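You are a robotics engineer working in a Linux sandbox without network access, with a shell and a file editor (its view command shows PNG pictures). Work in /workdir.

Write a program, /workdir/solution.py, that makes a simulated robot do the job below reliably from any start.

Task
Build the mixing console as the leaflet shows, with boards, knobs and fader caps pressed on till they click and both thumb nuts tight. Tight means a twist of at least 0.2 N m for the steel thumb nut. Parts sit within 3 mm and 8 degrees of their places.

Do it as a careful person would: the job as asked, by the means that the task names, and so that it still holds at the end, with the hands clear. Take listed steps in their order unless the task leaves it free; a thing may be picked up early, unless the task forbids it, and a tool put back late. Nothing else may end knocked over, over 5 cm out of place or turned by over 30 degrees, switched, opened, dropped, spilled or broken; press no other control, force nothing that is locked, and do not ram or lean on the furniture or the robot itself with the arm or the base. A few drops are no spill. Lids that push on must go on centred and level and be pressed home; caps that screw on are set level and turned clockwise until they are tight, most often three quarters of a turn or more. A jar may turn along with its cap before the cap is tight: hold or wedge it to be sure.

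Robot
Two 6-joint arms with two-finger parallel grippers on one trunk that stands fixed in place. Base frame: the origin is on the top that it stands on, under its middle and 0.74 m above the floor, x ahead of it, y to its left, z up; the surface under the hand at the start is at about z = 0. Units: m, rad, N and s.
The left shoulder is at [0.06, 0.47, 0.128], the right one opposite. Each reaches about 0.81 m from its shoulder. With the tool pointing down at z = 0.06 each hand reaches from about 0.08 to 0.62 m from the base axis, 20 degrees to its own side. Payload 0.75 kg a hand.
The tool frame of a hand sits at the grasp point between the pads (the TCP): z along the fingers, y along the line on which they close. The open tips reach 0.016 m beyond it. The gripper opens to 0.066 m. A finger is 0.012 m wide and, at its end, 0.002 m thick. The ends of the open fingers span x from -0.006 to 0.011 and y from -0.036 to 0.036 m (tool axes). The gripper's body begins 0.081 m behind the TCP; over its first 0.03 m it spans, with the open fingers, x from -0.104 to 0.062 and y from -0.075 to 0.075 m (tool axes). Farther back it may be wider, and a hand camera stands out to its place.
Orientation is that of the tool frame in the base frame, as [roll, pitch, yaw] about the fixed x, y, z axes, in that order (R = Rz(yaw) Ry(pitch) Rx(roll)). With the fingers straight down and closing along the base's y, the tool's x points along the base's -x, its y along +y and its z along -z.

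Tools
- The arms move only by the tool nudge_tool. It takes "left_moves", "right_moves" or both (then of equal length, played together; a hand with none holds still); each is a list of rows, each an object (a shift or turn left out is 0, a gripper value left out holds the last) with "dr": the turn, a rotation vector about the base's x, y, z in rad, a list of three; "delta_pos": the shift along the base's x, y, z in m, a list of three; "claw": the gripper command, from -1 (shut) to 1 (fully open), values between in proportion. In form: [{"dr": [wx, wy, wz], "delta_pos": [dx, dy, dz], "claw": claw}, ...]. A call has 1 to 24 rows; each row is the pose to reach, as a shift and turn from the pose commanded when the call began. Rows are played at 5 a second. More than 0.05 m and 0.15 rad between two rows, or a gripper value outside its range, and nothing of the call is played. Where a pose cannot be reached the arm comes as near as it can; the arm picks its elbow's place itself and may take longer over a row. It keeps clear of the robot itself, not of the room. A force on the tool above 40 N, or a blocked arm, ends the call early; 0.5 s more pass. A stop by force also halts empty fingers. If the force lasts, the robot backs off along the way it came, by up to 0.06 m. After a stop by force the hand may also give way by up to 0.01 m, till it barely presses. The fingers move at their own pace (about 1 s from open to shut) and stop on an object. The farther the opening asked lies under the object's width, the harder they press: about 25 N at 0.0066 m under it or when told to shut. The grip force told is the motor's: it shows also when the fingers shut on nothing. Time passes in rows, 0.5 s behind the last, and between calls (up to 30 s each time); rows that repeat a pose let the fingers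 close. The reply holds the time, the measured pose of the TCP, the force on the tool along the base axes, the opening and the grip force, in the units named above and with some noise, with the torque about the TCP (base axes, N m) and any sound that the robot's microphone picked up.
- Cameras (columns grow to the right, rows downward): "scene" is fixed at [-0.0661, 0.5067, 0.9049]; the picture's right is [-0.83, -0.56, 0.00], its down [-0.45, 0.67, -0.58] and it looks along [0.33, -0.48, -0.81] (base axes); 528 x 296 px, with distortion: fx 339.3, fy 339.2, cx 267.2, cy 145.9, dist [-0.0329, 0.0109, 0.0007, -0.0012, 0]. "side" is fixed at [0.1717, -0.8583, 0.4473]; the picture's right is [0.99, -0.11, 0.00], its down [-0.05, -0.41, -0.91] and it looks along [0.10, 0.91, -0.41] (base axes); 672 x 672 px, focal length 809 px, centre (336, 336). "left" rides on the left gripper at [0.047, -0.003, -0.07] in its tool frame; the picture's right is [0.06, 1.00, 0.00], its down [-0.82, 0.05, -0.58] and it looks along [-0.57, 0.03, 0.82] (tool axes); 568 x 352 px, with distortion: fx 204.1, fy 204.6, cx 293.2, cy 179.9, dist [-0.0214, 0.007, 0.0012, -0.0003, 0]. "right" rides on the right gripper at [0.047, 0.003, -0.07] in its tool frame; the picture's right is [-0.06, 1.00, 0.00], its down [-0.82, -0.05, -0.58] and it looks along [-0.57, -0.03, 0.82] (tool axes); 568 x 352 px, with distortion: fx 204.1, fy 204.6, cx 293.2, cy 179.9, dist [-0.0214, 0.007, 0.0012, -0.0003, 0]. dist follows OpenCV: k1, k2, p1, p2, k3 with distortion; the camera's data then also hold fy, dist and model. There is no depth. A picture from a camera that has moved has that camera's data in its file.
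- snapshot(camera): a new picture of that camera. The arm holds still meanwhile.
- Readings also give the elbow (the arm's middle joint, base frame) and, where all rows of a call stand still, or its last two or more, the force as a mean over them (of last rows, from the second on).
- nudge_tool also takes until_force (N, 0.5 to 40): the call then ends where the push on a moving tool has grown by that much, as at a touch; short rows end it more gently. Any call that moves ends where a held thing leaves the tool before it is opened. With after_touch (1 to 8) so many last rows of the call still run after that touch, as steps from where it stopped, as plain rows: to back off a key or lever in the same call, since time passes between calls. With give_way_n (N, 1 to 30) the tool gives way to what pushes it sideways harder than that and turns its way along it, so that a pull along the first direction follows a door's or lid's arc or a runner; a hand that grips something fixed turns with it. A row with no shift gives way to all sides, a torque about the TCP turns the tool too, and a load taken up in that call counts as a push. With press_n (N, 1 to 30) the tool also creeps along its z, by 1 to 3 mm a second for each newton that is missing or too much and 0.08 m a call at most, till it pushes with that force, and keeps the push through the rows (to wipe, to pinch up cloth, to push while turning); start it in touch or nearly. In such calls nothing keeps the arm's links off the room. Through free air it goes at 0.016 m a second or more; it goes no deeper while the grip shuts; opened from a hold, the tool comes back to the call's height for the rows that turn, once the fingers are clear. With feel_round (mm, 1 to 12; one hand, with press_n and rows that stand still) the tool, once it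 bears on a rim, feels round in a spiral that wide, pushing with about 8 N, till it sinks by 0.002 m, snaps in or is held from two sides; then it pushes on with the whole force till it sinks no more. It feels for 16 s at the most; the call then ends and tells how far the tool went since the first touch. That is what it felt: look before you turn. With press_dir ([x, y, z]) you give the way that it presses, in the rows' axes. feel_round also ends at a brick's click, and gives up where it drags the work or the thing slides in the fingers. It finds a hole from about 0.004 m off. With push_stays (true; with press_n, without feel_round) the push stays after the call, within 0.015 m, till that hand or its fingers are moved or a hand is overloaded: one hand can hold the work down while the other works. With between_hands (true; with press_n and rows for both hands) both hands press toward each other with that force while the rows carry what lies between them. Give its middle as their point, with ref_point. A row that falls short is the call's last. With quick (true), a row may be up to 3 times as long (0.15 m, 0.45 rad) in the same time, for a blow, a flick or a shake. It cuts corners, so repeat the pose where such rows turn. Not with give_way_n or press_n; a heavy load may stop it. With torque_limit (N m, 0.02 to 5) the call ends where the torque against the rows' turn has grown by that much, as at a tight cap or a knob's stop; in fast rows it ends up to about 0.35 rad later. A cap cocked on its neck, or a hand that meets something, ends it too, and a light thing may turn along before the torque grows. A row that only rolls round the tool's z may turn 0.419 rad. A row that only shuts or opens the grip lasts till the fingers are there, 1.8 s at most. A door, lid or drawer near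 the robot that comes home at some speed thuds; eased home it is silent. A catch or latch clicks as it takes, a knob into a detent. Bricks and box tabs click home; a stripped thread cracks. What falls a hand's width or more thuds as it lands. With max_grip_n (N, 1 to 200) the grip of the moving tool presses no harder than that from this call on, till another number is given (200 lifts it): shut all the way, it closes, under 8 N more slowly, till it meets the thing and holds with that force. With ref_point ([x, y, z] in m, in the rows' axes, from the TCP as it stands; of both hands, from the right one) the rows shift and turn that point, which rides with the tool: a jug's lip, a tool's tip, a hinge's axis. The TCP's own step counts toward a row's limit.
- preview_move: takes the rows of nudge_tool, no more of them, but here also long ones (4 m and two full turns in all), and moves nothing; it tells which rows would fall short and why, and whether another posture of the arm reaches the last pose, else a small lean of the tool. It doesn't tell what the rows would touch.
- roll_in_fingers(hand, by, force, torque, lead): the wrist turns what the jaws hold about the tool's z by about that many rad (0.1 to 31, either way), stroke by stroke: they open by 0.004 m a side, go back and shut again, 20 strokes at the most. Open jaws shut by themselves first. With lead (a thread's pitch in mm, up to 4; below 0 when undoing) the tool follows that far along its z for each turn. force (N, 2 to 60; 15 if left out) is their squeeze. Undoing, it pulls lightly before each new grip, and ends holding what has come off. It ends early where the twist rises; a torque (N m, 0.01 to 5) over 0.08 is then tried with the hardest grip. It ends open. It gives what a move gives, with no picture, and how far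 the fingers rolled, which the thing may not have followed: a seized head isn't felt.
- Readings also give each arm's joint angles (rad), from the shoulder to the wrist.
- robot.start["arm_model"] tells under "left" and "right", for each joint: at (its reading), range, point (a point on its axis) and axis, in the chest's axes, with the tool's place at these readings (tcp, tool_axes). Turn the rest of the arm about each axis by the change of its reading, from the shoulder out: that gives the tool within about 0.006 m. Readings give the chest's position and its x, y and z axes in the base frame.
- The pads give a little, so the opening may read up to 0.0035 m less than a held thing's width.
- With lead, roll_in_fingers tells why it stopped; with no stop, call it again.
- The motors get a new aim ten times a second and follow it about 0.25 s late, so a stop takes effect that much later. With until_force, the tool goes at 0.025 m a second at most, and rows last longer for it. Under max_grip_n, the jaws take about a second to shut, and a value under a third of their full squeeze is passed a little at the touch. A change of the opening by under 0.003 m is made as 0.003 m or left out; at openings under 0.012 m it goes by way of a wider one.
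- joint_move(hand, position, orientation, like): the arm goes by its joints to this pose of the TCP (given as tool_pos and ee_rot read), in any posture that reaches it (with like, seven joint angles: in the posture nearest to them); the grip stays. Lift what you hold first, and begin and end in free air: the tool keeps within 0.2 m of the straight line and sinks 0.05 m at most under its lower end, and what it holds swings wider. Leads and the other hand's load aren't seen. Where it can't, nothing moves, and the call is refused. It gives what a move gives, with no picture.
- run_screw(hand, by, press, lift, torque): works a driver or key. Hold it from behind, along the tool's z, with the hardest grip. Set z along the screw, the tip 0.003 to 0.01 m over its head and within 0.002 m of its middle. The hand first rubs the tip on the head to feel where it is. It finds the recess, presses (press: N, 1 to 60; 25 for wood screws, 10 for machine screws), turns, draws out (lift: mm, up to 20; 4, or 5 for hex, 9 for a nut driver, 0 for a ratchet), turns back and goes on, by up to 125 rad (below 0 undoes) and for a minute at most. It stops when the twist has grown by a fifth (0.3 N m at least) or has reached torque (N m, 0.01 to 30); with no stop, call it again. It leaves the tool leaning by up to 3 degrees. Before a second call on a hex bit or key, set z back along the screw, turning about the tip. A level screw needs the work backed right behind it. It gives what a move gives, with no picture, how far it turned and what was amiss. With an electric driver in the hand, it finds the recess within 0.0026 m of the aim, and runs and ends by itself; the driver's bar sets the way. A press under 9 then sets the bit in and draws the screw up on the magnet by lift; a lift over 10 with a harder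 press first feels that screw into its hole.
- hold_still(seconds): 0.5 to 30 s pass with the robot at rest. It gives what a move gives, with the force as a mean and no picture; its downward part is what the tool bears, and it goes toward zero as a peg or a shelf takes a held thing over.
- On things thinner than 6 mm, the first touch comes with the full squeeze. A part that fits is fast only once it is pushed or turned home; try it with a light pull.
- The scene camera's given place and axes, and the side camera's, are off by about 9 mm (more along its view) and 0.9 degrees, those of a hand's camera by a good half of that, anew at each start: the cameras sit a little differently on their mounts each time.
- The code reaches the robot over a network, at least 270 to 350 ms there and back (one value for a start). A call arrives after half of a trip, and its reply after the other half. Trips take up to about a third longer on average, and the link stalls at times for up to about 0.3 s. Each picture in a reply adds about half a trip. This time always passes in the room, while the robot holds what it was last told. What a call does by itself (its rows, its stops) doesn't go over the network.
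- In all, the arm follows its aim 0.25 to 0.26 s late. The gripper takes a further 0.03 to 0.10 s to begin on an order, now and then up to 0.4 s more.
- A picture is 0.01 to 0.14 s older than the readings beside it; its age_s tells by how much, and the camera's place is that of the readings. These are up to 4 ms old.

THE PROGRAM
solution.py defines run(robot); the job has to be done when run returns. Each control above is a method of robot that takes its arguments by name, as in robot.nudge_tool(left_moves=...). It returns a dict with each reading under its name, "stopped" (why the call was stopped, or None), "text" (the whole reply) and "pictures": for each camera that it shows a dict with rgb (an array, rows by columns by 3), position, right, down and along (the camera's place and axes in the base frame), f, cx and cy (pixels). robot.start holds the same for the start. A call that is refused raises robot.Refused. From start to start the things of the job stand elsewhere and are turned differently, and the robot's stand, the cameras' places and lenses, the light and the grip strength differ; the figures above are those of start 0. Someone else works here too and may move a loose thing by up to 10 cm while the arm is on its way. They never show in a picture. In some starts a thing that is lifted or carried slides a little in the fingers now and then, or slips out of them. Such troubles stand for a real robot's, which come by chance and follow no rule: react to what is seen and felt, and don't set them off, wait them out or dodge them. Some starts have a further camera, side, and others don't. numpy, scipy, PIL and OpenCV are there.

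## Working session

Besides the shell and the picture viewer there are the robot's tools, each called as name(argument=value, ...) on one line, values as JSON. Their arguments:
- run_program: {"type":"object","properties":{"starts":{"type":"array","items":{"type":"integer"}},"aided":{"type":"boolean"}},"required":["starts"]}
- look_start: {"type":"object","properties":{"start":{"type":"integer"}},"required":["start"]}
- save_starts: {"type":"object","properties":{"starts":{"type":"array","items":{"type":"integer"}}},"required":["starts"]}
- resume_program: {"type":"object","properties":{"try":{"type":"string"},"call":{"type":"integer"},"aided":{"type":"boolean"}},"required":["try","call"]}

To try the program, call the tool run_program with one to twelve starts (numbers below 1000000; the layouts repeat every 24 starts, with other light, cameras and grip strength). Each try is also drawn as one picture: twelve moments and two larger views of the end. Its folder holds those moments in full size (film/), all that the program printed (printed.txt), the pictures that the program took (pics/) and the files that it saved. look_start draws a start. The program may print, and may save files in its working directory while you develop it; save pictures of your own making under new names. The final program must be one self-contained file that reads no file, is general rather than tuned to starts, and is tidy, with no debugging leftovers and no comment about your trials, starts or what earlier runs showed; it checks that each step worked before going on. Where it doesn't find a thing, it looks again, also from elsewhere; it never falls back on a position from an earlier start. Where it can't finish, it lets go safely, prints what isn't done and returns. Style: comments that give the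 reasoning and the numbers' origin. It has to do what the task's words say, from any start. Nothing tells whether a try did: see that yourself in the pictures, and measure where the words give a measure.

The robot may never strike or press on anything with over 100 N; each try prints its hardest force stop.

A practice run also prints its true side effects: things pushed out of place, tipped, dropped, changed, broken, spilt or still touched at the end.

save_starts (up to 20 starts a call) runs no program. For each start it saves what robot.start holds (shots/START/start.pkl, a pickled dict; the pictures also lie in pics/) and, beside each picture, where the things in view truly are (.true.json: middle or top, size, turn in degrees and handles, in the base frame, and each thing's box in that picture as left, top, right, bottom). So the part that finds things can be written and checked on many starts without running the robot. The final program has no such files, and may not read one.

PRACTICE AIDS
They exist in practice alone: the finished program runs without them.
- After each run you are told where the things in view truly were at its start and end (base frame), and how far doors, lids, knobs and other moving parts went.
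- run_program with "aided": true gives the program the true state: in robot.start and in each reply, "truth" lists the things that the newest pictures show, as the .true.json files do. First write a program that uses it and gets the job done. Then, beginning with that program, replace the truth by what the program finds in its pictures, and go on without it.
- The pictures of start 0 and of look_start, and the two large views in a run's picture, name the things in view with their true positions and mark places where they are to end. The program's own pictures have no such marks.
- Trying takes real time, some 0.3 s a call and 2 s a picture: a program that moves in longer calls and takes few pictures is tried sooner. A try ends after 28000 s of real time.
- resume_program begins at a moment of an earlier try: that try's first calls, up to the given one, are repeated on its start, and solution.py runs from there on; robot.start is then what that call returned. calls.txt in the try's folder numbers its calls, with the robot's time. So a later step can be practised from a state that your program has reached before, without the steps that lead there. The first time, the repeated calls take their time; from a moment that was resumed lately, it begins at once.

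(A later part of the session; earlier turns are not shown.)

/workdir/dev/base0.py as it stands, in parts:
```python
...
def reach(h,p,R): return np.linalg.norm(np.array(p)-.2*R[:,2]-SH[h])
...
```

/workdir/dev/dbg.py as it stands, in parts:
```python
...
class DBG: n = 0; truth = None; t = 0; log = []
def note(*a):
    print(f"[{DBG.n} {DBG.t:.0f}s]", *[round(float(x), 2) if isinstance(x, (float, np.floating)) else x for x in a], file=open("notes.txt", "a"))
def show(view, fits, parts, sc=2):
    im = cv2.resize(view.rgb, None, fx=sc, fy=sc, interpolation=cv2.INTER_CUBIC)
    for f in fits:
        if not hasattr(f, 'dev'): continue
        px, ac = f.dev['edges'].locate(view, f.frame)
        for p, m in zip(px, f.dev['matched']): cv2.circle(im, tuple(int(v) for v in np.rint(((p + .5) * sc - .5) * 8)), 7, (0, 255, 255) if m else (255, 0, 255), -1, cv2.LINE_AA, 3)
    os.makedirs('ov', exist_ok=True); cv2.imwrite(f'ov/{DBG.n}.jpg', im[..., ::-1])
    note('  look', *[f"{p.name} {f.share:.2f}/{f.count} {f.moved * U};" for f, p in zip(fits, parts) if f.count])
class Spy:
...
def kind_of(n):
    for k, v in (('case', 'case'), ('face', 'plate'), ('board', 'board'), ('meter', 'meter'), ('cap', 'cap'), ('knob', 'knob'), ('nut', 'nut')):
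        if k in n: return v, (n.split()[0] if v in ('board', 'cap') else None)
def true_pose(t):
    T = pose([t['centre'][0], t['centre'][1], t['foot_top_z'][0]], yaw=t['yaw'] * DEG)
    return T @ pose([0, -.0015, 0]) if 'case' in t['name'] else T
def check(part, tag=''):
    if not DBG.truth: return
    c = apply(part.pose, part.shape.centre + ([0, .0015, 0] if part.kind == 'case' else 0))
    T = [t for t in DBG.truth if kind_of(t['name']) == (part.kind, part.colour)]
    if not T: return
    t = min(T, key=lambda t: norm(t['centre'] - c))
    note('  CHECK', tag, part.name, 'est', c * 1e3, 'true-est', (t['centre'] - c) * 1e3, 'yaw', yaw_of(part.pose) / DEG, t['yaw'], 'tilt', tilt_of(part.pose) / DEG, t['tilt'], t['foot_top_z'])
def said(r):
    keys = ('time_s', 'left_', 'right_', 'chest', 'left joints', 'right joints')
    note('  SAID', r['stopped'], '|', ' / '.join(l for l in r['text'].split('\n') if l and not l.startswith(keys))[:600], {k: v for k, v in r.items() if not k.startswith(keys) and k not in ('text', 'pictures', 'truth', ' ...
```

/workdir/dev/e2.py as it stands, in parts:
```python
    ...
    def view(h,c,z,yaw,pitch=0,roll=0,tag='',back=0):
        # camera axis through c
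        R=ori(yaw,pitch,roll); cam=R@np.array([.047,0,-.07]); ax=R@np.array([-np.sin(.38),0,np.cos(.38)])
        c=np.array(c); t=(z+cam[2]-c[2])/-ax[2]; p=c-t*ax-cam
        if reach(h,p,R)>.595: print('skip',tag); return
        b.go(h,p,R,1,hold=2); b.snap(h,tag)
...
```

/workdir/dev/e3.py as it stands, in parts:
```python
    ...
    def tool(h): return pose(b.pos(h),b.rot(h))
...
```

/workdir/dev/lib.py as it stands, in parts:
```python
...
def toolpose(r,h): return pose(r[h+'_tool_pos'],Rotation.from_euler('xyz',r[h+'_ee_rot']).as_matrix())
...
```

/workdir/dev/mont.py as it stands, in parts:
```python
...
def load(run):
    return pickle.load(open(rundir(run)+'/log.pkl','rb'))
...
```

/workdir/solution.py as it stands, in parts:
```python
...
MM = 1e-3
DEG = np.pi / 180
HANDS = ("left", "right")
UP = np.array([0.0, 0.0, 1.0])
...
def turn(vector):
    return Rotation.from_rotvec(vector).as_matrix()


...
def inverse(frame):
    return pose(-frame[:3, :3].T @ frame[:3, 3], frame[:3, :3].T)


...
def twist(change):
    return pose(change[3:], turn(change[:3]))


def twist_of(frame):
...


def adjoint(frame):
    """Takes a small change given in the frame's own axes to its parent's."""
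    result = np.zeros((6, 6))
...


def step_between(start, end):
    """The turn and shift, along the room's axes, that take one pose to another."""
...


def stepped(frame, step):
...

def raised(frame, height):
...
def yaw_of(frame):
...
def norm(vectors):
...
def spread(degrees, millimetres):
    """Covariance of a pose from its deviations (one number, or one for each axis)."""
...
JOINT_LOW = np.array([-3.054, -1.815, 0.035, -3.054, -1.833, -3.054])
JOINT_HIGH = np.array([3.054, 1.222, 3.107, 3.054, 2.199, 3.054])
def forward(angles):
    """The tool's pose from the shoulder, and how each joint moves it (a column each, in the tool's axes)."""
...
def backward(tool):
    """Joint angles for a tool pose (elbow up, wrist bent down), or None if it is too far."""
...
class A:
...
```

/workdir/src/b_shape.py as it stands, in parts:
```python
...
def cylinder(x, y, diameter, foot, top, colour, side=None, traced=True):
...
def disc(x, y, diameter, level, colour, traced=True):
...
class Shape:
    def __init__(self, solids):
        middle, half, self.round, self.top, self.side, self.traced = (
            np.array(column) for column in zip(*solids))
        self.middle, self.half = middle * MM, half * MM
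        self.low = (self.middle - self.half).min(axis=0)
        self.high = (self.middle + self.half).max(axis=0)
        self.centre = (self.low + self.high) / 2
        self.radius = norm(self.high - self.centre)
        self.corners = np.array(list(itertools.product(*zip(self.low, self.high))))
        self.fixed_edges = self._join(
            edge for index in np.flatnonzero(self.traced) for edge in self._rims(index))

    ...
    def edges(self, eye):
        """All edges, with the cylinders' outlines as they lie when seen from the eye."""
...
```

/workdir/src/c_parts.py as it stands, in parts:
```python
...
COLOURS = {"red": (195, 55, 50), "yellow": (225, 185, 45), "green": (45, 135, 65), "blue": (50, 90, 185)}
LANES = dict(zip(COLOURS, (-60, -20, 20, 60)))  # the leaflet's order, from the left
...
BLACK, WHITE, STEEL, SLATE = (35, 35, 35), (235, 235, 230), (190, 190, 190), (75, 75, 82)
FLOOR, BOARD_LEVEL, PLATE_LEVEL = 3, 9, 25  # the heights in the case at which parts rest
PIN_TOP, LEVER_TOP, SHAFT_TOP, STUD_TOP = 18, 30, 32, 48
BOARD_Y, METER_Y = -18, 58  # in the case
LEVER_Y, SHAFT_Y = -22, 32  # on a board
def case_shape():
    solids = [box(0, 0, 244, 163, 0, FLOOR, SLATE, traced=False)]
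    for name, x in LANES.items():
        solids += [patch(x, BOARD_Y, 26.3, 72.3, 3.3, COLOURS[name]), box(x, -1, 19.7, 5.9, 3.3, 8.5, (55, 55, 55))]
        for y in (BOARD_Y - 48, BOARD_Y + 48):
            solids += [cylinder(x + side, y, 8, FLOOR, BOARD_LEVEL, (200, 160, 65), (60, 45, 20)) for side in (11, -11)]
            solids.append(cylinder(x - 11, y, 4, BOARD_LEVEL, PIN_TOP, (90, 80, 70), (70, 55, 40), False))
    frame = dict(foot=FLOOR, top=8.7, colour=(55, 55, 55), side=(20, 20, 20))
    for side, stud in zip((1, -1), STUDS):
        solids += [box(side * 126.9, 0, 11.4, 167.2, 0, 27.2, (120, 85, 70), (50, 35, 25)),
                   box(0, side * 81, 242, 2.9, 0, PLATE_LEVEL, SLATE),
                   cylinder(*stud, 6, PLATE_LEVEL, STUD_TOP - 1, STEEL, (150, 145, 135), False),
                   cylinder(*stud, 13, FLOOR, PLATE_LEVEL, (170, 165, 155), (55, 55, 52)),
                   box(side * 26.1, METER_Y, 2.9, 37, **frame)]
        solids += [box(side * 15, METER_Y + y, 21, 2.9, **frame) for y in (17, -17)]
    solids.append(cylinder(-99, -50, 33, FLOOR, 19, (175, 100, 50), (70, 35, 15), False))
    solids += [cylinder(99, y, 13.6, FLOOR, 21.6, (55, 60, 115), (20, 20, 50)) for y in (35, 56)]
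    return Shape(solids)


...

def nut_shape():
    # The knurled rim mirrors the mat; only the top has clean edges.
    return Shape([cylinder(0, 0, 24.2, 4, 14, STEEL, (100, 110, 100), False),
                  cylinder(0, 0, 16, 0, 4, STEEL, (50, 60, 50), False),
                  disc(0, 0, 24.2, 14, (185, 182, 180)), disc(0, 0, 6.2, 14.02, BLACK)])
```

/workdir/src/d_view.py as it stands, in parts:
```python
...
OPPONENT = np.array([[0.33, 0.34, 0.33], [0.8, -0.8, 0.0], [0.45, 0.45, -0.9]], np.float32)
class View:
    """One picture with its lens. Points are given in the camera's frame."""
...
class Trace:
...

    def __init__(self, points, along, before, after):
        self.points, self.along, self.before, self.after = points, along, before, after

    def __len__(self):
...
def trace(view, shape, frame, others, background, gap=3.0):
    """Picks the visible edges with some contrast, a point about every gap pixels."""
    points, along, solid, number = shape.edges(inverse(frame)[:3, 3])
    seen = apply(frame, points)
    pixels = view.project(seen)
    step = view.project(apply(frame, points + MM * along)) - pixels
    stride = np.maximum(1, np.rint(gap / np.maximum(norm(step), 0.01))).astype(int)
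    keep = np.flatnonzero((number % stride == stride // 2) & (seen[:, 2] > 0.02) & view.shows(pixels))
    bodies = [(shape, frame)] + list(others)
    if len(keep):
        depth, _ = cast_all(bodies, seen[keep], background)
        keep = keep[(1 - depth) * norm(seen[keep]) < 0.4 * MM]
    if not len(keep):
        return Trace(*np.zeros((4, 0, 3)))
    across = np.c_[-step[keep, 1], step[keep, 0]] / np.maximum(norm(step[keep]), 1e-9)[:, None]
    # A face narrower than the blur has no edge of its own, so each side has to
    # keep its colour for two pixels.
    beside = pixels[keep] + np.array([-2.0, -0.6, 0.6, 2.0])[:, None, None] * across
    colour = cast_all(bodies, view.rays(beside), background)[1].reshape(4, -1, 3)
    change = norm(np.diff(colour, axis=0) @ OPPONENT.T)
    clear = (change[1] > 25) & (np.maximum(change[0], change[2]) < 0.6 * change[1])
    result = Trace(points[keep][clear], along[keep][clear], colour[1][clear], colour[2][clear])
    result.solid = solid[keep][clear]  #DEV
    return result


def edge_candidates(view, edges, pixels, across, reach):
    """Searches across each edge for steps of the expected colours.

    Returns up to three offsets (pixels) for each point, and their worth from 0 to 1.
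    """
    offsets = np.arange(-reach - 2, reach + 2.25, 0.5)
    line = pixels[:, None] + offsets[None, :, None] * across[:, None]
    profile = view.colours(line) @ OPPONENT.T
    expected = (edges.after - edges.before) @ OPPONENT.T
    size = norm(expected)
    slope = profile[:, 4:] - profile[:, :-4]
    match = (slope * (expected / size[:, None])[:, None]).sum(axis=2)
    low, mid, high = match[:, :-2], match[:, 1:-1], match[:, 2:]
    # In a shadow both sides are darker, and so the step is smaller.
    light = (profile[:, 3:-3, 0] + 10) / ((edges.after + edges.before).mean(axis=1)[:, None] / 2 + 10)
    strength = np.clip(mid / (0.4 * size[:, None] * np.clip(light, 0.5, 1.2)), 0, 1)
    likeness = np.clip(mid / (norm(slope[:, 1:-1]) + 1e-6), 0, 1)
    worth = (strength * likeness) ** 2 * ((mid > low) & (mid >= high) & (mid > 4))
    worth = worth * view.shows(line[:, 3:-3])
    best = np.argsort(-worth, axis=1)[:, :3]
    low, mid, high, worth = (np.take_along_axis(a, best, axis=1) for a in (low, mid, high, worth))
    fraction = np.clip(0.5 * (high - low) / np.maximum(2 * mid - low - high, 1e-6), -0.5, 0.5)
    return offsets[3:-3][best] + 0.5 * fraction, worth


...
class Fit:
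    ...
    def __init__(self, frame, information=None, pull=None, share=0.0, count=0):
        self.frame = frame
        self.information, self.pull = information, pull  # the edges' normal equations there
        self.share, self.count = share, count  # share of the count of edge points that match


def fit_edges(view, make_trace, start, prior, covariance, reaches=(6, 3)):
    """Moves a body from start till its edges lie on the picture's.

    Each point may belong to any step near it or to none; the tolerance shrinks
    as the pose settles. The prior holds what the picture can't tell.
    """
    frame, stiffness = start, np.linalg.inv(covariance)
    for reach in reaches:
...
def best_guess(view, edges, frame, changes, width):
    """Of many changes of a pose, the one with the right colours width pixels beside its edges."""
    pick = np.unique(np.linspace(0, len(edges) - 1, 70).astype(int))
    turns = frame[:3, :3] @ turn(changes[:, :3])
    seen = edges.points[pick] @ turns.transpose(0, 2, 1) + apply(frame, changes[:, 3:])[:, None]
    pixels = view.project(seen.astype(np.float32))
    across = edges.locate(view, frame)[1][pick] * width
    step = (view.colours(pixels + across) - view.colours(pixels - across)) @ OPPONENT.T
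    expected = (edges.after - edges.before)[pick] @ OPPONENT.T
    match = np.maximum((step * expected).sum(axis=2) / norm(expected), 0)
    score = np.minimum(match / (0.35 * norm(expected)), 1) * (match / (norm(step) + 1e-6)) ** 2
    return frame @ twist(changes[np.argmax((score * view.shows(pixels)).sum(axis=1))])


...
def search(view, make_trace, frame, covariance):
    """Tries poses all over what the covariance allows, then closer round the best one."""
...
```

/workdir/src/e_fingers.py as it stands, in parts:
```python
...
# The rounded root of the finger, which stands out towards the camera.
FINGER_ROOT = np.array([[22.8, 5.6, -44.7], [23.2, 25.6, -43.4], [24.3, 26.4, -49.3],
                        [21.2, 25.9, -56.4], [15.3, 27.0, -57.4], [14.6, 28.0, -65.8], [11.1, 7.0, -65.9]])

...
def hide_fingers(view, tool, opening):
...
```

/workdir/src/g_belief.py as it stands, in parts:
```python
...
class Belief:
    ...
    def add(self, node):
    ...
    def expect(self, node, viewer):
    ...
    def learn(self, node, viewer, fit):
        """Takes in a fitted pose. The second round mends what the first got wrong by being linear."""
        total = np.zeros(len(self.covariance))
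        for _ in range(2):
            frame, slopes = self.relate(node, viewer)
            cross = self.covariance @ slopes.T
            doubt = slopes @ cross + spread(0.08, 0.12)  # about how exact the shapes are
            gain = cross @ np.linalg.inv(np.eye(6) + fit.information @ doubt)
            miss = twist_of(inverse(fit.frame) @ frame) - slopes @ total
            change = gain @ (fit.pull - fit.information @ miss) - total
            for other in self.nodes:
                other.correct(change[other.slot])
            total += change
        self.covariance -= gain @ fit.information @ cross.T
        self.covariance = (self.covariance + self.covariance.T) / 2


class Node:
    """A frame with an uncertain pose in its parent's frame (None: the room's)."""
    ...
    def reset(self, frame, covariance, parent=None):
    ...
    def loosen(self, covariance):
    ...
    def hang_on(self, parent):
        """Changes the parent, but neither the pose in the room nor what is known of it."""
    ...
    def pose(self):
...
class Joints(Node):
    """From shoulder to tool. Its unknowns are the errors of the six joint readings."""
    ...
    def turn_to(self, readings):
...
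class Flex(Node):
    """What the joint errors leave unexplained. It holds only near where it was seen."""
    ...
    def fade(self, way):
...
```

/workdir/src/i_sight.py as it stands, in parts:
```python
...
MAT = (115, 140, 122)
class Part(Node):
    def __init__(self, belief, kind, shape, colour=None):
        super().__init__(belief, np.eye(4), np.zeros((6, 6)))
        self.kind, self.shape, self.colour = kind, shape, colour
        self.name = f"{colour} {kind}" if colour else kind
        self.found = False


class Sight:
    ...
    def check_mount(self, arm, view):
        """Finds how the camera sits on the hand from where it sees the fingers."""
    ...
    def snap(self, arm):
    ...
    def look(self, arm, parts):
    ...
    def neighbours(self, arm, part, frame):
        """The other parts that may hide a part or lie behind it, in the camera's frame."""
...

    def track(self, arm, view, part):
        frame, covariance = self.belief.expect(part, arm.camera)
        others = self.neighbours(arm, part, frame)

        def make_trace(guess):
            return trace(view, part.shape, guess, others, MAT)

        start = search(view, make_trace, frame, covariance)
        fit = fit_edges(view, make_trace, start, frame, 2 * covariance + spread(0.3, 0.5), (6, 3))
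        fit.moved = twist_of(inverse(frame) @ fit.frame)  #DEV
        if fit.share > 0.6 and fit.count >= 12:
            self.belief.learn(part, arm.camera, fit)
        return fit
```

View /workdir/v/a.png

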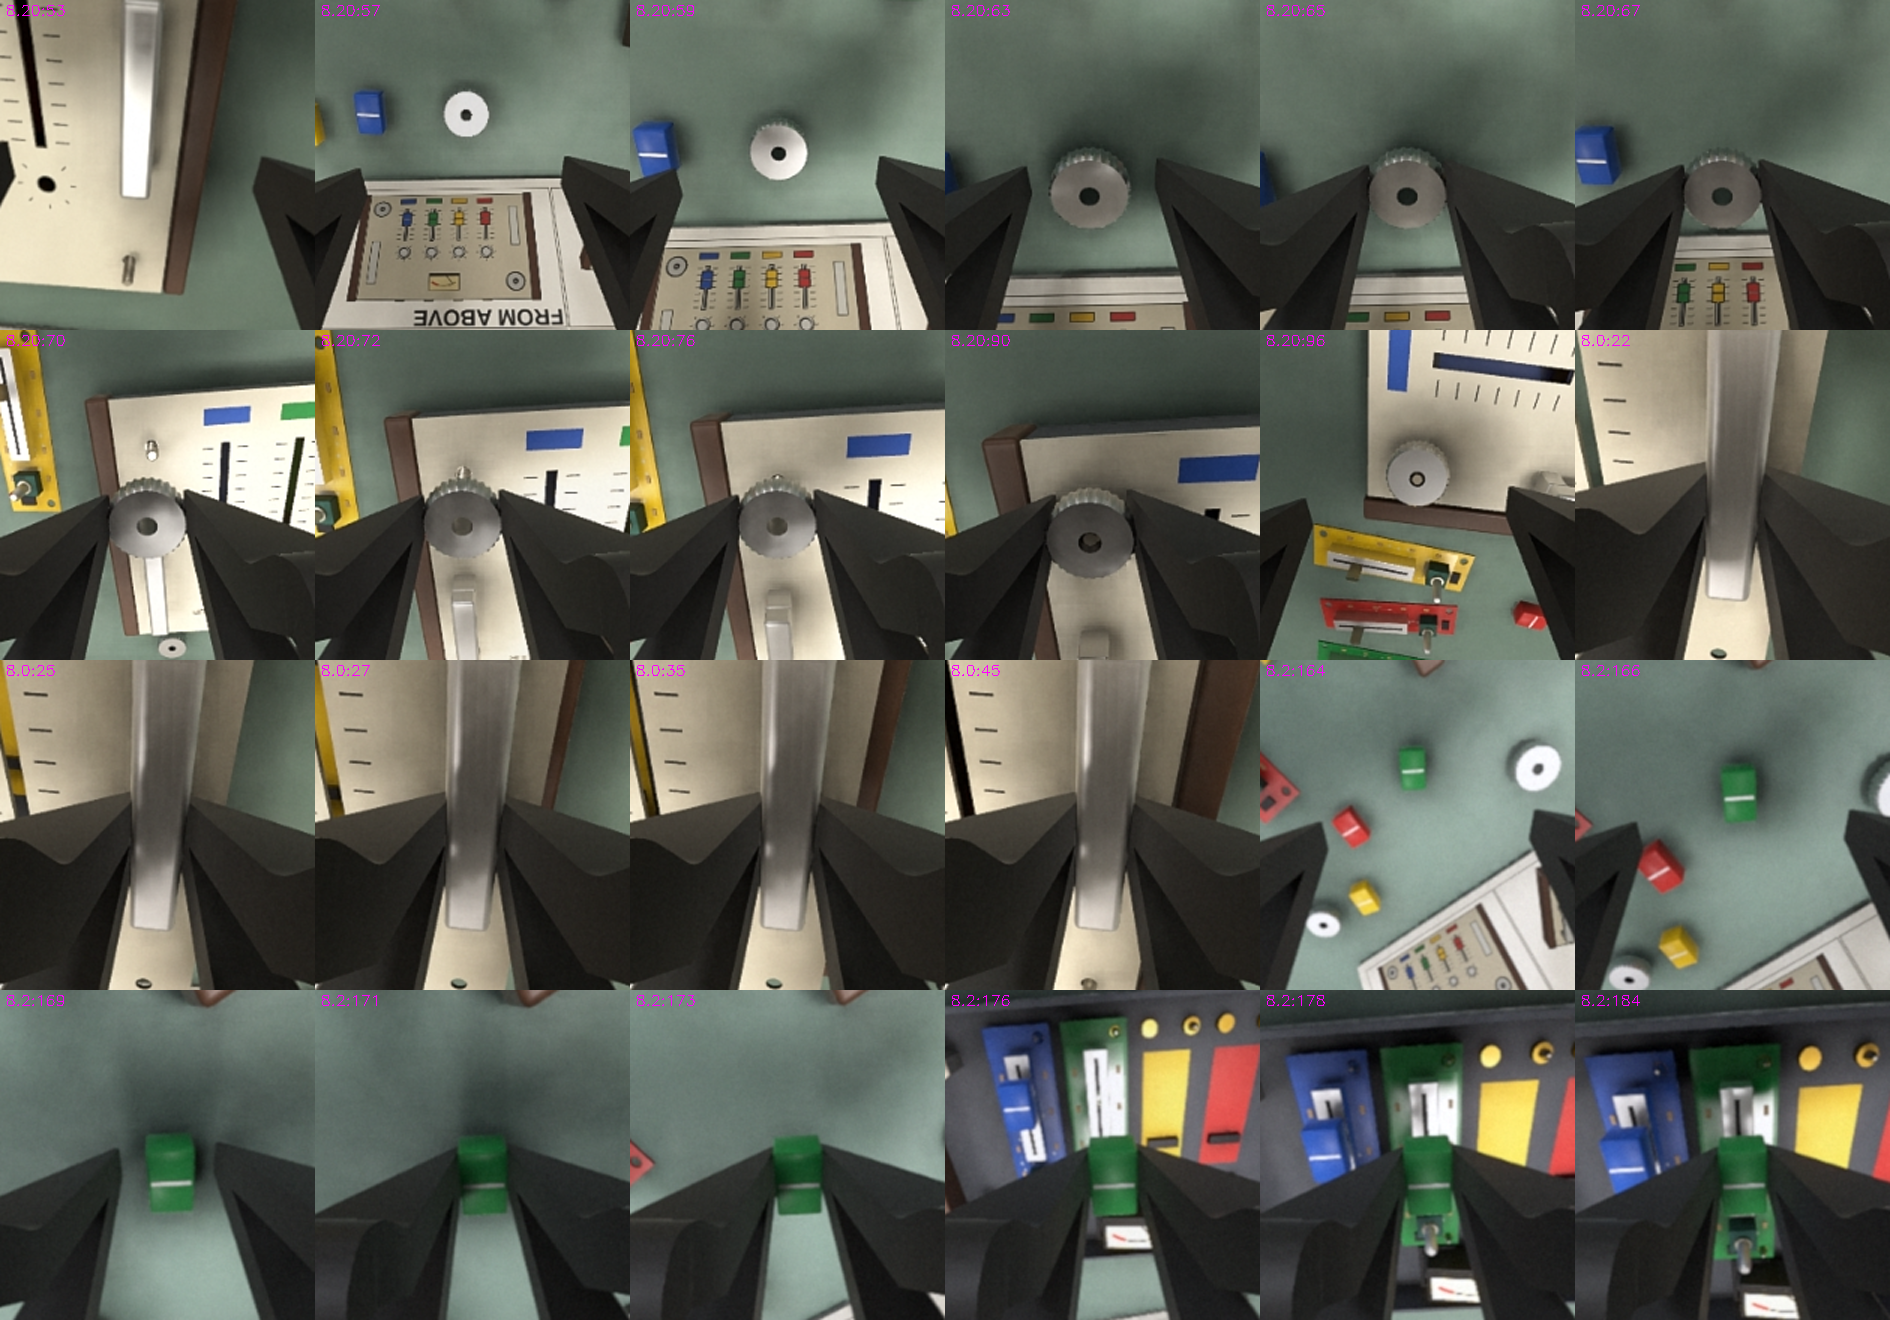

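```bash
cd /workdir && python3 - <<'E'
import re
def sub(f,a,b,n=1):
    s=open(f).read(); assert s.count(a)>=1,(f,a); open(f,'w').write(s.replace(a,b) if n==0 else s.replace(a,b,n))
f='src/c_parts.py'
sub(f,"= 3, 9, 25  #","= 6, 12, 28  #"); sub(f,"= 18, 30, 32, 48","= 21, 30, 32, 48")
sub(f,"72.3, 3.3, COLOURS","72.3, 6.3, COLOURS"); sub(f,"5.9, 3.3, 8.5,","5.9, 6.3, 11.5,"); sub(f,"top=8.7","top=11.7"); sub(f,"0, 27.2,","0, 30.2,")
sub(f,"FLOOR, 19,","FLOOR, 22,"); sub(f,"FLOOR, 21.6,","FLOOR, 24.6,")
s=open(f).read(); s=s[:s.index('def nut_shape')]+'''def nut_shape():
    return Shape([cylinder(0, 0, 24.2, 4, 14, (205, 203, 200), (80, 90, 82)),
                  cylinder(0, 0, 16, 0, 4, STEEL, (50, 60, 50), False), disc(0, 0, 6.2, 14, BLACK)], shiny=True)
'''; open(f,'w').write(s)
f='src/b_shape.py'
sub(f,"    def __init__(self, solids):\n","    def __init__(self, solids, shiny=False):\n        self.shiny = shiny  # bright in the open, but dark where it mirrors the hand\n")
f='src/d_view.py'
sub(f,'''    def __init__(self, points, along, before, after):
        self.points, self.along, self.before, self.after = points, along, before, after
''','''    def __init__(self, points, along, before, after, shiny=False):
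        self.points, self.along, self.shiny = points, along, shiny
        self.step, self.brightness = (after - before) @ OPPONENT.T, (after + before).mean(axis=1) / 2
        self.contrast = np.full(len(points), 50.0) if shiny else norm(self.step)
''')
sub(f,"colour[1][clear], colour[2][clear])","colour[1][clear], colour[2][clear], shape.shiny)")
sub(f,'''    expected = (edges.after - edges.before) @ OPPONENT.T
    size = norm(expected)
    slope = profile[:, 4:] - profile[:, :-4]
    match = (slope * (expected / size[:, None])[:, None]).sum(axis=2)
''','''    slope, contrast = profile[:, 4:] - profile[:, :-4], edges.contrast[:, None]
    match = norm(slope) if edges.shiny else (slope * edges.step[:, None]).sum(axis=2) / contrast
''')
sub(f,"((edges.after + edges.before).mean(axis=1)[:, None] / 2 + 10)","(edges.brightness[:, None] + 10)")
sub(f,"0.4 * size[:, None] *","0.4 * contrast *")
sub(f,'''    expected = (edges.after - edges.before)[pick] @ OPPONENT.T
    match = np.maximum((step * expected).sum(axis=2) / norm(expected), 0)
    score = np.minimum(match / (0.35 * norm(expected)), 1)''','''    contrast = edges.contrast[pick]
    match = norm(step) if edges.shiny else np.maximum((step * edges.step[pick]).sum(axis=2) / contrast, 0)
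    score = np.minimum(match / (0.35 * contrast), 1)''')
f='src/e_fingers.py'
sub(f,'''[[22.8, 5.6, -44.7], [23.2, 25.6, -43.4], [24.3, 26.4, -49.3],
                        [21.2, 25.9, -56.4], [15.3, 27.0, -57.4], [14.6, 28.0, -65.8], [11.1, 7.0, -65.9]]''','''[[22.8, 5.6, -44.7], [23.2, 25.6, -43.4], [24.3, 26.4, -49.3], [23.0, 45.0, -56.4],
                        [14.6, 45.0, -65.8], [14.6, 28.0, -65.8], [11.1, 7.0, -65.9]]''')
f='src/g_belief.py'
sub(f,"slopes @ cross + spread(0.08, 0.12)  # about how exact the shapes are","slopes @ cross + fit.inexact")
f='src/d_view.py'
sub(f,"""# share of the count of edge points that match
""",'''# share of the count of edge points that match
        self.inexact = spread(0.08, 0.12)  # what all edges may have wrong together

    def evidence(self, prior, covariance):
        """How well a prior explains the edges, as the logarithm of a likelihood."""
        covariance = covariance + self.inexact
        pull = self.pull - self.information @ twist_of(inverse(self.frame) @ prior)
        narrowing = np.eye(6) + self.information @ covariance
        return (pull @ covariance @ np.linalg.solve(narrowing, pull) - np.linalg.slogdet(narrowing)[1]) / 2
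''')
f='src/i_sight.py'
s=open(f).read(); s=s[:s.index('    def track')]+'''    def fit(self, arm, view, part, frame, covariance):
        others = self.neighbours(arm, part, frame)

        def make_trace(guess):
            return trace(view, part.shape, guess, others, MAT)

        start = search(view, make_trace, frame, covariance)
        fit = fit_edges(view, make_trace, start, frame, 2 * covariance + spread(0.3, 0.5))
        # Blur makes a thing seem up to half a pixel larger or smaller, and so nearer or farther.
        eye = inverse(fit.frame)[:3, 3]
        error = 0.4 * norm(eye) / (view.focal[0] * part.shape.radius)
        fit.inexact = fit.inexact + spread(1.5 * error / DEG, 0)
        fit.inexact[3:, 3:] += np.outer(eye, eye) * error ** 2
        fit.moved = twist_of(inverse(frame) @ fit.frame)  #DEV
        return fit

    def track(self, arm, view, part):
        """Finds a part where it is expected or, if it has slid, nearby."""
        frame, covariance = self.belief.expect(part, arm.camera)
        fit, leeway = self.fit(arm, view, part, frame, covariance), part.leeway
        if fit.count < 12:
            return fit
        if leeway is not None:
            slid = fit.evidence(frame, covariance + leeway) - fit.evidence(frame, covariance) > 2
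            if slid or fit.share < 0.7:
                wider = self.fit(arm, view, part, frame, covariance + leeway)
                if wider.count >= 20 and wider.share > max(0.7, fit.share + (-0.03 if slid else 0.1)):
                    note("  SLID", part.name, slid, fit.share, wider.share, wider.moved * U)  #DEV
                    part.loosen(leeway)
                    fit = wider
        if fit.share > 0.6:
            self.belief.learn(part, arm.camera, fit)
        return fit
'''
s=s.replace("        self.found = False\n","        self.found = False\n        self.leeway = None  # how it may slide unseen\n")
open(f,'w').write(s)
E
cat > src/h_motion.py <<'E'


# ---------------------------------------------------------------------------
# Moving an arm. Each joint is a spring between its aim and where it is, with
# friction. So the arm keeps count of its aims and learns their bias, and the
# rows of a call are the steps from the old aims' pose to the new ones'.
# ---------------------------------------------------------------------------

# The hand cameras' nominal mounts, from the robot's description.
MOUNTS = {"left": twist(np.array([-0.4894, -0.4620, 1.4603, 0.0472, -0.0028, -0.0701])),
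          "right": twist(np.array([-0.4686, -0.4978, 1.5754, 0.0472, 0.0028, -0.0701]))}
DOWN = np.diag([-1.0, 1.0, -1.0])  # fingers down, camera on the robot's side
FULL_OPENING, TIP = 0.066, 0.0165  # the tips reach this far beyond the TCP
STIFFNESS = np.array([43, 265, 227, 78, 37, 10.4])  # N m a rad, from motor torque against lag
SLACK = np.array([2.5, 20, 5.5, 3, 4, 3.5]) * 1e-3  # rad that an aim leads a sliding joint


def sag(angles):
    """How far the joints hang below their aims: up to 30 mrad in the shoulder at full reach."""
    return np.eye(6)[1] * 0.08 * (norm(forward(angles)[0][:2, 3]) - 0.18)


class Setback(Exception):
    """A step didn't work, and has to be begun again."""


class Link:
    """Makes the robot's calls, and hands each reply to both arms."""

    def __init__(self, robot):
        self.robot, self.arms = robot, []

    def call(self, name, **arguments):
        try:
            reply = getattr(self.robot, name)(**arguments)
        except self.robot.Refused as refusal:
            raise Setback(f"{name} was refused: {refusal}")
        if "time_s" in reply:
            for arm in self.arms:
                arm.take_reply(reply)
        return reply


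class Arm:
    def __init__(self, link, belief, hand):
        self.link, self.hand, start = link, hand, link.robot.start
        self.shoulder = np.add(start["arm_model"][hand]["point"][1], start["chest position"])
        self.base = Node(belief, pose(self.shoulder), spread([0.35, 0.35, 0.05], [4, 4, 2]))
        self.joints = Joints(belief, self.base)
        self.tool = Flex(belief, self.joints)
        self.camera = Node(belief, MOUNTS[hand], spread(0.4, [3, 3, 7]), self.tool)
        self.picture_offsets = []
        link.arms.append(self)
        self.take_reply(start)
        self.bias = -sag(self.joints.readings)  # aim less reading, without load or friction
        self.aims = self.joints.readings + self.bias

    # Readings

    def take_reply(self, reply):
        axes = Rotation.from_euler("xyz", reply[f"{self.hand}_ee_rot"]).as_matrix()
        self.take_reading(pose(reply[f"{self.hand}_tool_pos"] - self.shoulder, axes))
        self.opening = reply[f"{self.hand}_opening"]
        self.force = np.array(reply.get(f"{self.hand}_mean force", reply[f"{self.hand}_force"]))
        self.torque = np.array(reply[f"{self.hand}_ft_torque"])

    def take_reading(self, reading):
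        """Finds the joint angles for a read pose, which is finer than the angles as read."""
        before, self.reading, angles = self.joints.frame, reading, backward(reading)
        if angles is not None:
            self.joints.turn_to(angles)
        moved = twist_of(inverse(before) @ self.joints.frame)
        if norm(moved) > 0.003:
            self.tool.fade(norm(moved[3:]) + 0.1 * norm(moved[:3]))

    def take_picture(self, picture):
        """The arm creeps between calls, so its pose is read anew from the camera's place.

        That place differs from the arm's own readings by a small steady offset.
        """
        axes = Rotation.from_matrix(np.array([picture["right"], picture["down"], picture["along"]]).T)
        read = pose(picture["position"] - self.shoulder, axes.as_matrix()) @ inverse(MOUNTS[self.hand])
        self.picture_offsets.append(step_between(read, self.reading))
        self.take_reading(stepped(read, np.median(self.picture_offsets, axis=0)))
        self.tool.fade(0)
        return View(picture)

    # Reach

    def angles_for(self, goal):
        """The joint readings at which the tool truly is at goal, or None."""
        angles = backward(inverse(self.base.frame) @ goal @ inverse(self.tool.frame))
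        return None if angles is None else angles - self.joints.errors

    def margin(self, goal):
        """How far (rad) the joints stay from their ends and from a straight elbow or wrist."""
        angles = self.angles_for(goal)
        if angles is None:
            return -1.0
        return min((angles - JOINT_LOW).min(), (JOINT_HIGH - angles).min(), angles[2] - 0.45, angles[4] - 0.3)

    def turns_to(self, goal):
        angles = self.angles_for(goal)
        if angles is None:
            raise Setback(f"a pose is out of the {self.hand} arm's reach")
        return angles - self.joints.readings

    # Moves

    def play(self, poses, openings=(), **options):
        """One call, with a row for each pose that is aimed at."""
        start, rows = forward(self.aims)[0], []
        for aim in poses:
            step = step_between(start, aim)
            rows.append({"dr": step[:3].tolist(), "delta_pos": step[3:].tolist()})
        for row, opening in zip(rows, openings):
            row["claw"] = float(np.clip(2 * opening / FULL_OPENING - 1, -1, 1))
        reply = self.link.call("nudge_tool", **{f"{self.hand}_moves": rows}, **options)
        self.aims = self.joints.readings + self.bias if reply["stopped"] else backward(poses[-1])
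        trail(self, reply)  #DEV
        return reply

    def way_to(self, aims, pace):
        """Poses along a straight way to new aims, pace metres apart at most."""
        start = forward(self.aims)[0][:3, 3]
        shift = forward(aims)[0][:3, 3] - start
        count = max(1, int(np.ceil(norm(shift) / pace)))
        while True:
            # Turning as the joints would keeps the wrist's roll within its range.
            poses = [pose(start + share * shift, forward(self.aims + share * (aims - self.aims))[0][:3, :3])
                     for share in np.linspace(0, 1, count + 1)]
            widest = max(norm(step_between(a, b)[:3]) for a, b in zip(poses, poses[1:]))
            if widest < 0.14:
                return poses[1:]
            count = int(np.ceil(count * widest / 0.135))

    def aim_at(self, aims, pace, rest=0, opening=None):
        poses = self.way_to(aims, pace)
        poses += poses[-1:] * rest
        for first in range(0, len(poses), 22):  # less than half a turn fits into one call
            reply = self.play(poses[first:first + 22], () if opening is None else [opening])
            if reply["stopped"]:
                raise Setback(f"the {self.hand} arm stopped: {reply['stopped']}")
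        return reply

    def lead_for(self, turns):
        """Each aim's lead over its joint: all the slack for a turn, unchanged for none."""
        lead = np.clip(self.aims - self.joints.readings - self.bias, -SLACK, SLACK)
        return lead + np.minimum(np.abs(turns) / 0.004, 1) * (np.sign(turns) * SLACK - lead)

    def turn_joints(self, turns, pace, rest=0, opening=None, free=True):
        """In free air, what the joints lag beyond their slack is taken for bias."""
        start = self.joints.readings
        lead = self.lead_for(turns)
        self.bias = self.bias + sag(start) - sag(start + turns)
        reply = self.aim_at(start + turns + self.bias + lead, pace, rest, opening)
        if free:
            moved = self.joints.readings - start
            lead = self.lead_for(np.sign(moved) * np.maximum(np.abs(moved) - 0.002, 0))  # less the readings' noise
            self.bias = self.aims - self.joints.readings - lead
        return reply

    def move(self, goal, pace=0.03, rest=1, opening=None, free=True):
        """Goes straight to goal at pace metres a row, then rests for some rows."""
        return self.turn_joints(self.turns_to(goal), pace, rest, opening, free)

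    def creep(self, goal, point, free=True):
        """A small, exact move of a point (in the tool's frame), at the cost of a slight lean.

        Waist and elbow stay as they are: they stick and jump, and on long levers.
        """
        axes, lever = np.kron(np.eye(2), self.tool.pose[:3, :3]), pose(point)
        screws = axes @ adjoint(inverse(lever)) @ self.joints.screws
        turns, used = np.zeros(6), [1, 3, 4, 5]
        turns[used] = np.linalg.solve(screws[2:, used], step_between(self.tool.pose @ lever, goal @ lever)[2:])
        return self.turn_joints(turns, 0.02, free=free)

    def bear(self, force, point, rest=1):
        """Leans a point, which is in touch, on its support with a force (room's axes)."""
        force = self.tool.pose[:3, :3].T @ force
        give = self.joints.screws.T @ np.r_[np.cross(point, force), force] / STIFFNESS
        return self.aim_at(self.joints.readings + self.bias + give + SLACK * np.clip(give / 0.002, -1, 1), 0.008, rest)

    def set_opening(self, opening):
        return self.aim_at(self.aims, 0.01, opening=opening)
E
cat >> dev/dbg.py <<'E'
def trail(a, r):
    with open('trail.pk', 'ab') as o: pickle.dump(dict(n=DBG.n, h=a.hand, aims=a.aims, q=a.joints.readings, bias=a.bias, tool=a.tool.pose, F=a.force, M=a.torque, op=a.opening), o)
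    if r['stopped'] or r.get('heard') or 'short' in r['text']: said(r)
E
cat > dev/e6.py <<'E'
class X: pass
def setup(robot):
    robot=Spy(robot); X.link=Link(robot); X.belief=Belief(); X.arms={h:Arm(X.link,X.belief,h) for h in HANDS}; X.sight=S=Sight(X.link,X.belief)
    for t in robot.start['truth']:
        p=[p for p in S.parts if (p.kind,p.colour)==kind_of(t['name']) and not p.found][0]; p.found=True
        p.reset(true_pose(t),spread([.05,.05,1],[1,1,.1])); p.leeway=spread([0,0,5],[4,4,0])
    for h,a in X.arms.items():
        S.check_mount(a,a.take_picture(robot.start['pictures'][h]))
    X.case=part('case'); X.plate=part('plate'); X.case.leeway=spread([0,0,1],[3,3,0])
    park(X.arms['left'])
    for h,sg in (('right',-1),('left',1)):
        a=X.arms[h]
        for yaw,op in ((0,.04),(-sg*1.2,.066)):
            a.move(pose(X.case.pose[:3,3]+[0,sg*.07,.15],turn(UP*yaw)@DOWN),opening=op,rest=3)
            v=S.snap(a); S.check_mount(a,v); hide_fingers(v,inverse(a.camera.frame),a.opening); show(v,[S.track(a,v,X.case)],[X.case])
        park(a)
def part(name,i=0): return [p for p in X.sight.parts if p.name==name][i]
def park(a): a.move(pose([.25,np.sign(a.shoulder[1])*.33,.2],DOWN))
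def grip(x,y,tip,yaw,lean=0): return pose(np.array([x,y,tip])*MM,turn(UP*yaw*DEG)@DOWN@turn([0,lean*DEG,0]))@pose(-UP*TIP)
def near(p,r=.12): return [o for o in X.sight.parts if o.found and o is not p and o.parent is None and norm(o.pose[:2,3]-p.pose[:2,3])<r+o.shape.radius and o.kind in('board','case','plate')]
def high(T,z=.13): return raised(T,z-T[2,3])
def settle(a,goal,point,tol,tries=6):
    for i in range(tries):
        m=step_between(a.tool.pose@pose(point),goal@pose(point))
        if norm(m[3:5])<tol and m[5]>-.001 and abs(m[2])<.5*DEG: break
        a.creep(raised(goal,-max(m[5],0)),point)
        note('   creep',m*U,'->',step_between(a.tool.pose@pose(point),goal@pose(point))*U)
def pick(a,p,g,width,lift=.04):
    S=X.sight; note('PICK',p.name,a.hand,a.margin(p.pose@g))
    a.move(high(p.pose@g,.11),opening=.066); S.look(a,near(p)+[p])
    a.move(raised(p.pose@g,.04)); S.look(a,near(p)+[p])
    a.move(raised(p.pose@g,.014),pace=.01,opening=min(.066,width+.016)); a.move(raised(p.pose@g,.005),pace=.01)
    settle(a,p.pose@g,UP*TIP,.001); S.look(a,[p]); check(p,'before')
    r=a.set_opening(0); note('opening',a.opening*1e3,r[a.hand+'_finger_force'])
    p.hang_on(a.tool); A=adjoint(inverse(p.frame)@pose(UP*TIP)); p.loosen(A@spread([2,2,2],[.5,1,.5])@A.T); p.leeway=A@spread([1,5,1],[3,.3,3])@A.T
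    S.look(a,[p]); check(p,'shut'); note('inhand',twist_of(p.frame@g)*U)
    a.move(raised(a.tool.pose,lift),pace=.01); p.loosen(A@spread([6,4,1] if p.kind=='plate' else [1,2,1],[.3,.3,.3])@A.T)
    S.look(a,[p]); check(p,'lifted'); note('inhand',twist_of(p.frame@g)*U,a.force,a.opening*1e3)
def carry(a,p,seat,h,refs):
    S=X.sight; goal=lambda z:raised(seat(),z)@inverse(p.frame)
    note('CARRY',a.margin(goal(0)),a.margin(high(goal(0),.11)))
    a.move(high(a.tool.pose,.11)); a.move(high(goal(0),.11)); S.look(a,refs+[p]); check(p,'over')
    a.move(goal(h+.02),pace=.01); S.look(a,refs+[p]); note('inhand',p.frame[:3,3]*1e3)
def state(a,p,seat,tag):
    d=twist_of(inverse(seat())@p.pose); note(tag,'part-seat',d*U,'F',a.force,'op',a.opening*1e3); return d[5]
def attempt(a,p,seat,h,refs,off,wig=None,look=False):
    goal=lambda z:seat()@pose([off[0]*MM,off[1]*MM,z])@inverse(p.frame); pt=p.frame[:3,3]; note('TRY',p.name,off)
    a.move(goal(h+.008),pace=.01)
    if look: X.sight.look(a,refs+[p])
    a.creep(goal(h+.004),pt); settle(a,goal(h+.0015),pt,.0004); state(a,p,seat,' hover')
    for z in (-.0015,-.004): a.creep(goal(h+z),pt,free=False); d=state(a,p,seat,' step')
    if d>h-.002:
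        a.bear(-UP*3,pt); d=state(a,p,seat,' bear')
        if d>h-.002 and wig:
            base=a.aims.copy(); C=np.diag(1/STIFFNESS); J=(np.kron(np.eye(2),a.tool.pose[:3,:3])@adjoint(inverse(pose(pt)))@a.joints.screws)[3:]
            for F in wig:
                rows=[]
                for t in np.arange(16)*np.pi/4:
                    u=np.array([np.cos(t),np.sin(t),0]); g=C@J.T@u*F; g[3:5]+=np.linalg.solve(J[:2,3:5],u[:2]*.002); rows.append(forward(base+g)[0])
                a.play(rows+[forward(base)[0]]); d=state(a,p,seat,f' wiggle {F}')
                if d<h-.002: break
    check(p); return d<h-.002,goal
def trials(a,p,seat,h,refs,offs,wig):
    for i,off in enumerate(offs):
        ok,goal=attempt(a,p,seat,h,refs,off,wig,i%2==0); note('RESULT',p.name,off,ok)
        a.move(raised(a.tool.pose,.008),pace=.01,free=False); a.move(goal(h+.016),pace=.01)
def finish(a,p,seat,h,refs,forces):
    for off in ((0,0),(0,0),(1,0),(0,1),(-1,0),(0,-1)):
        ok,goal=attempt(a,p,seat,h,refs,off,(.5,1),True)
        if ok: break
        a.move(raised(a.tool.pose,.008),pace=.01,free=False); a.move(goal(h+.016),pace=.01)
    else: raise Setback('not in')
    d=state(a,p,seat,' in')
    for i in range(8):
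        a.move(goal(max(d-.004,-.001)),free=False); d0,d=d,state(a,p,seat,' down')
        if d0-d<.001: break
    for F in forces: a.bear(-UP*F,p.frame[:3,3],2); state(a,p,seat,f' press {F}')
    check(p)
def let_go(a,p,seat,refs,parent):
    p.hang_on(parent); p.leeway=None; a.set_opening(min(.066,a.opening+.014)); state(a,p,seat,'open'); p.loosen(spread(2,1.5))
    a.move(raised(a.tool.pose,.04),pace=.01); a.set_opening(.066); X.sight.look(a,refs+[p]); state(a,p,seat,'after'); check(p); a.move(high(a.tool.pose,.11))
def ring(*rs): return [(r*x,r*y) for r in rs for x,y in((1,0),(0,1),(-1,0),(0,-1))]
def do(a,p,g,w,seat,h,refs,offs,forces,parent,wig=(.3,.8,1.5)):
    pick(a,p,g,w,.07 if p.kind=='plate' else .04); carry(a,p,seat,h,refs); trials(a,p,seat,h,refs,offs,wig); finish(a,p,seat,h,refs,forces)
    if p.kind=='nut': screw(a,p,seat)
    let_go(a,p,seat,refs,parent)
def roll(a,to,step=.4,**k):
    n=int(np.ceil(abs(to-a.aims[5])/step)); angs=np.linspace(a.aims[5],to,n+1)[1:]; m=int(3/step)
    for i in range(0,n,m):
        r=a.play([forward(np.r_[a.aims[:5],x])[0] for x in angs[i:i+m]],**k)
        note('  roll',(a.aims-a.joints.readings)*1e3,a.joints.readings[5],a.tool.pose[:3,3]*1e3,'F',a.force,'M',a.torque*100,a.opening*1e3)
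        if r['stopped']: return True
def screw(a,p,seat):
    p.hang_on(X.case)
    for i in range(9):
        a.set_opening(.034); roll(a,-2.8); a.set_opening(0); stop=roll(a,2.8,.4 if i<5 else .2,torque_limit=.25); check(p,f'stroke {i}')
        if stop: break
    for i in range(8): roll(a,a.aims[5]+.015)
    roll(a,a.joints.readings[5]); check(p)
def run(robot):
    s=int(os.getcwd().split('start')[-1]); setup(robot); R=X.arms['right']; L=X.arms['left']; C=X.case
    at=lambda p,*v:(lambda:p.pose@pose(np.array(v)*MM))
    def tr(*a,**k):
        try: do(*a,**k)
        except Setback as e:
            note('SETBACK',e)
            for a in X.arms.values():
                a.set_opening(.05); a.move(high(a.tool.pose,.11))
                for p in X.sight.parts:
                    if p.parent is a.tool: p.hang_on(None); p.found=False
    F=(4,8,12,16,20,24,28,0)
    def board(c,offs): tr(R,part(c+' board'),grip(0,2,4.5,90),.012,at(C,LANES[c],BOARD_Y,BOARD_LEVEL),.009,[C],offs,F,C)
    def cap(c,offs,yaw=90,w=.014,flip=0):
        b=part(c+' board'); p=part(c+' cap')
        if flip: p.frame=p.frame@pose(yaw=np.pi)
        tr(R,p,grip(0,0,4,yaw),w,at(b,0,LEVER_Y,20),.010,[C,b],offs,F,b)
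    if s==2:
        tr(R,part('meter'),grip(0,0,10,90),.048,at(C,0,METER_Y,FLOOR),.0057,[C],[(0,0)]*3+ring(.8,1.6),(3,0),C); board('blue',[(0,0)]*2+ring(1,2))
    if s==3:
        board('green',[]); cap('green',[(0,0)]*2+ring(1,2),flip=1); park(R); b=part('green board'); p=part('knob'); p.frame=pose(p.frame[:3,3],yaw=yaw_of(C.pose))
        tr(L,p,grip(0,0,5,90),.018,at(b,0,SHAFT_Y,20),.012,[C,b],[(0,0)]*2+ring(1,2),F,b)
    if s==20:
        tr(L,X.plate,grip(-103,-18,18,90),.010,at(C,0,0,PLATE_LEVEL),.020,[C],[(0,0)]+ring(1.5),(0,),C,wig=None); park(L)
        p=part('nut',1); p.frame=pose(p.frame[:3,3],yaw=yaw_of(C.pose))
        tr(R,p,grip(0,0,5,90),.026,at(C,100,-58,36),.012,[C,X.plate],[(0,0)]*2+ring(1,2),(3,),C)
E
cat > dev/mock.py <<'E'
# kinematic mock with a crude renderer: catches crashes, no physics
import sys,runpy,os,json
from lib import *
exec(open('/workdir/dev/dbg.py').read())
class R:
    class Refused(Exception): pass
    def __init__(s,n):
        s.start=pickle.load(open(f'/workdir/shots/{n}/start.pkl','rb')); s.T={h:toolpose(s.start,h) for h in HANDS}; s.op={h:.066 for h in HANDS}
        s.start['truth']=json.load(open(f'/workdir/shots/{n}/pics/000_side.true.json'))['things']
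    def snapshot(s,camera):
        p=dict(s.start['pictures'][camera])
        if camera in HANDS: C=s.T[camera]@MOUNTS[camera]; p.update(position=C[:3,3],right=C[:3,0],down=C[:3,1],along=C[:3,2],rgb=p['rgb']*0+100)
        return dict(pictures={camera:p},stopped=None,text='')
    def nudge_tool(s,**k):
        r=dict(s.start); r['stopped']=None; r['pictures']={}
        for h in HANDS:
            if h+'_moves' in k:
                m=k[h+'_moves']; assert 1<=len(m)<=24,len(m); json.dumps(k); Ts=[s.T[h]]+[stepped(s.T[h],np.r_[x['dr'],x['delta_pos']]) for x in m]
                for a,b in zip(Ts,Ts[1:]):
                    st=step_between(a,b); assert norm(st[3:])<=.05 and norm(st[:3])<=.419,st
                s.T[h]=Ts[-1]
            r[h+'_tool_pos']=s.T[h][:3,3]; r[h+'_ee_rot']=Rotation.from_matrix(s.T[h][:3,:3]).as_euler('xyz')
        return r
for n in sys.argv[1:]:
    os.system(f'rm -rf /tmp/m_start{n}; mkdir /tmp/m_start{n}'); os.chdir(f'/tmp/m_start{n}'); runpy.run_path('/workdir/solution.py')['run'](R(n)); print('ok')
E
cat src/[a-y]_*.py dev/dbg.py dev/e6.py > solution.py; time python3 dev/mock.py 2 3 20; grep -h -E "SETBACK|PICK|CARRY" /tmp/m_start{2,3,20}/notes.txt; tail -qn1 /tmp/m_start{2,3,20}/notes.txt
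```

```text
ok
ok
ok
[11 0s] PICK meter right 0.57
[28 0s] CARRY 0.44 0.36
[182 0s] PICK blue board right 0.48
[194 0s] CARRY 0.72 0.81
[11 0s] PICK green board right 0.48
[23 0s] CARRY 0.72 0.81
[53 0s] PICK green cap right 0.59
[71 0s] CARRY 0.64 0.72
[210 0s] PICK knob left 0.63
[222 0s] CARRY 0.34 0.35
[11 0s] PICK plate left 0.55
[28 0s] CARRY 0.76 0.91
[111 0s] PICK nut right 0.76
[123 0s] CARRY 0.84 0.91
[343 0s]   CHECK  blue board est [196.2 -61.4 -67.9] true-est [  39.8 -310.6   83.9] yaw -96.51 -63.0 tilt 9.27 0 [0.0, 0.032]
[373 0s]   CHECK  knob est [ 224.    22.  -199.2] true-est [134.   55.  208.2] yaw -90.94 -119.0 tilt 13.94 0 [0.0, 0.017]
[329 0s]   CHECK  nut est [218.5 -60.5  61. ] true-est [179.5  10.5 -54. ] yaw -86.95 -109.0 tilt 2.36 0 [0.0, 0.014]
real	0m24.370s
user	0m23.803s
sys	0m0.516s
```

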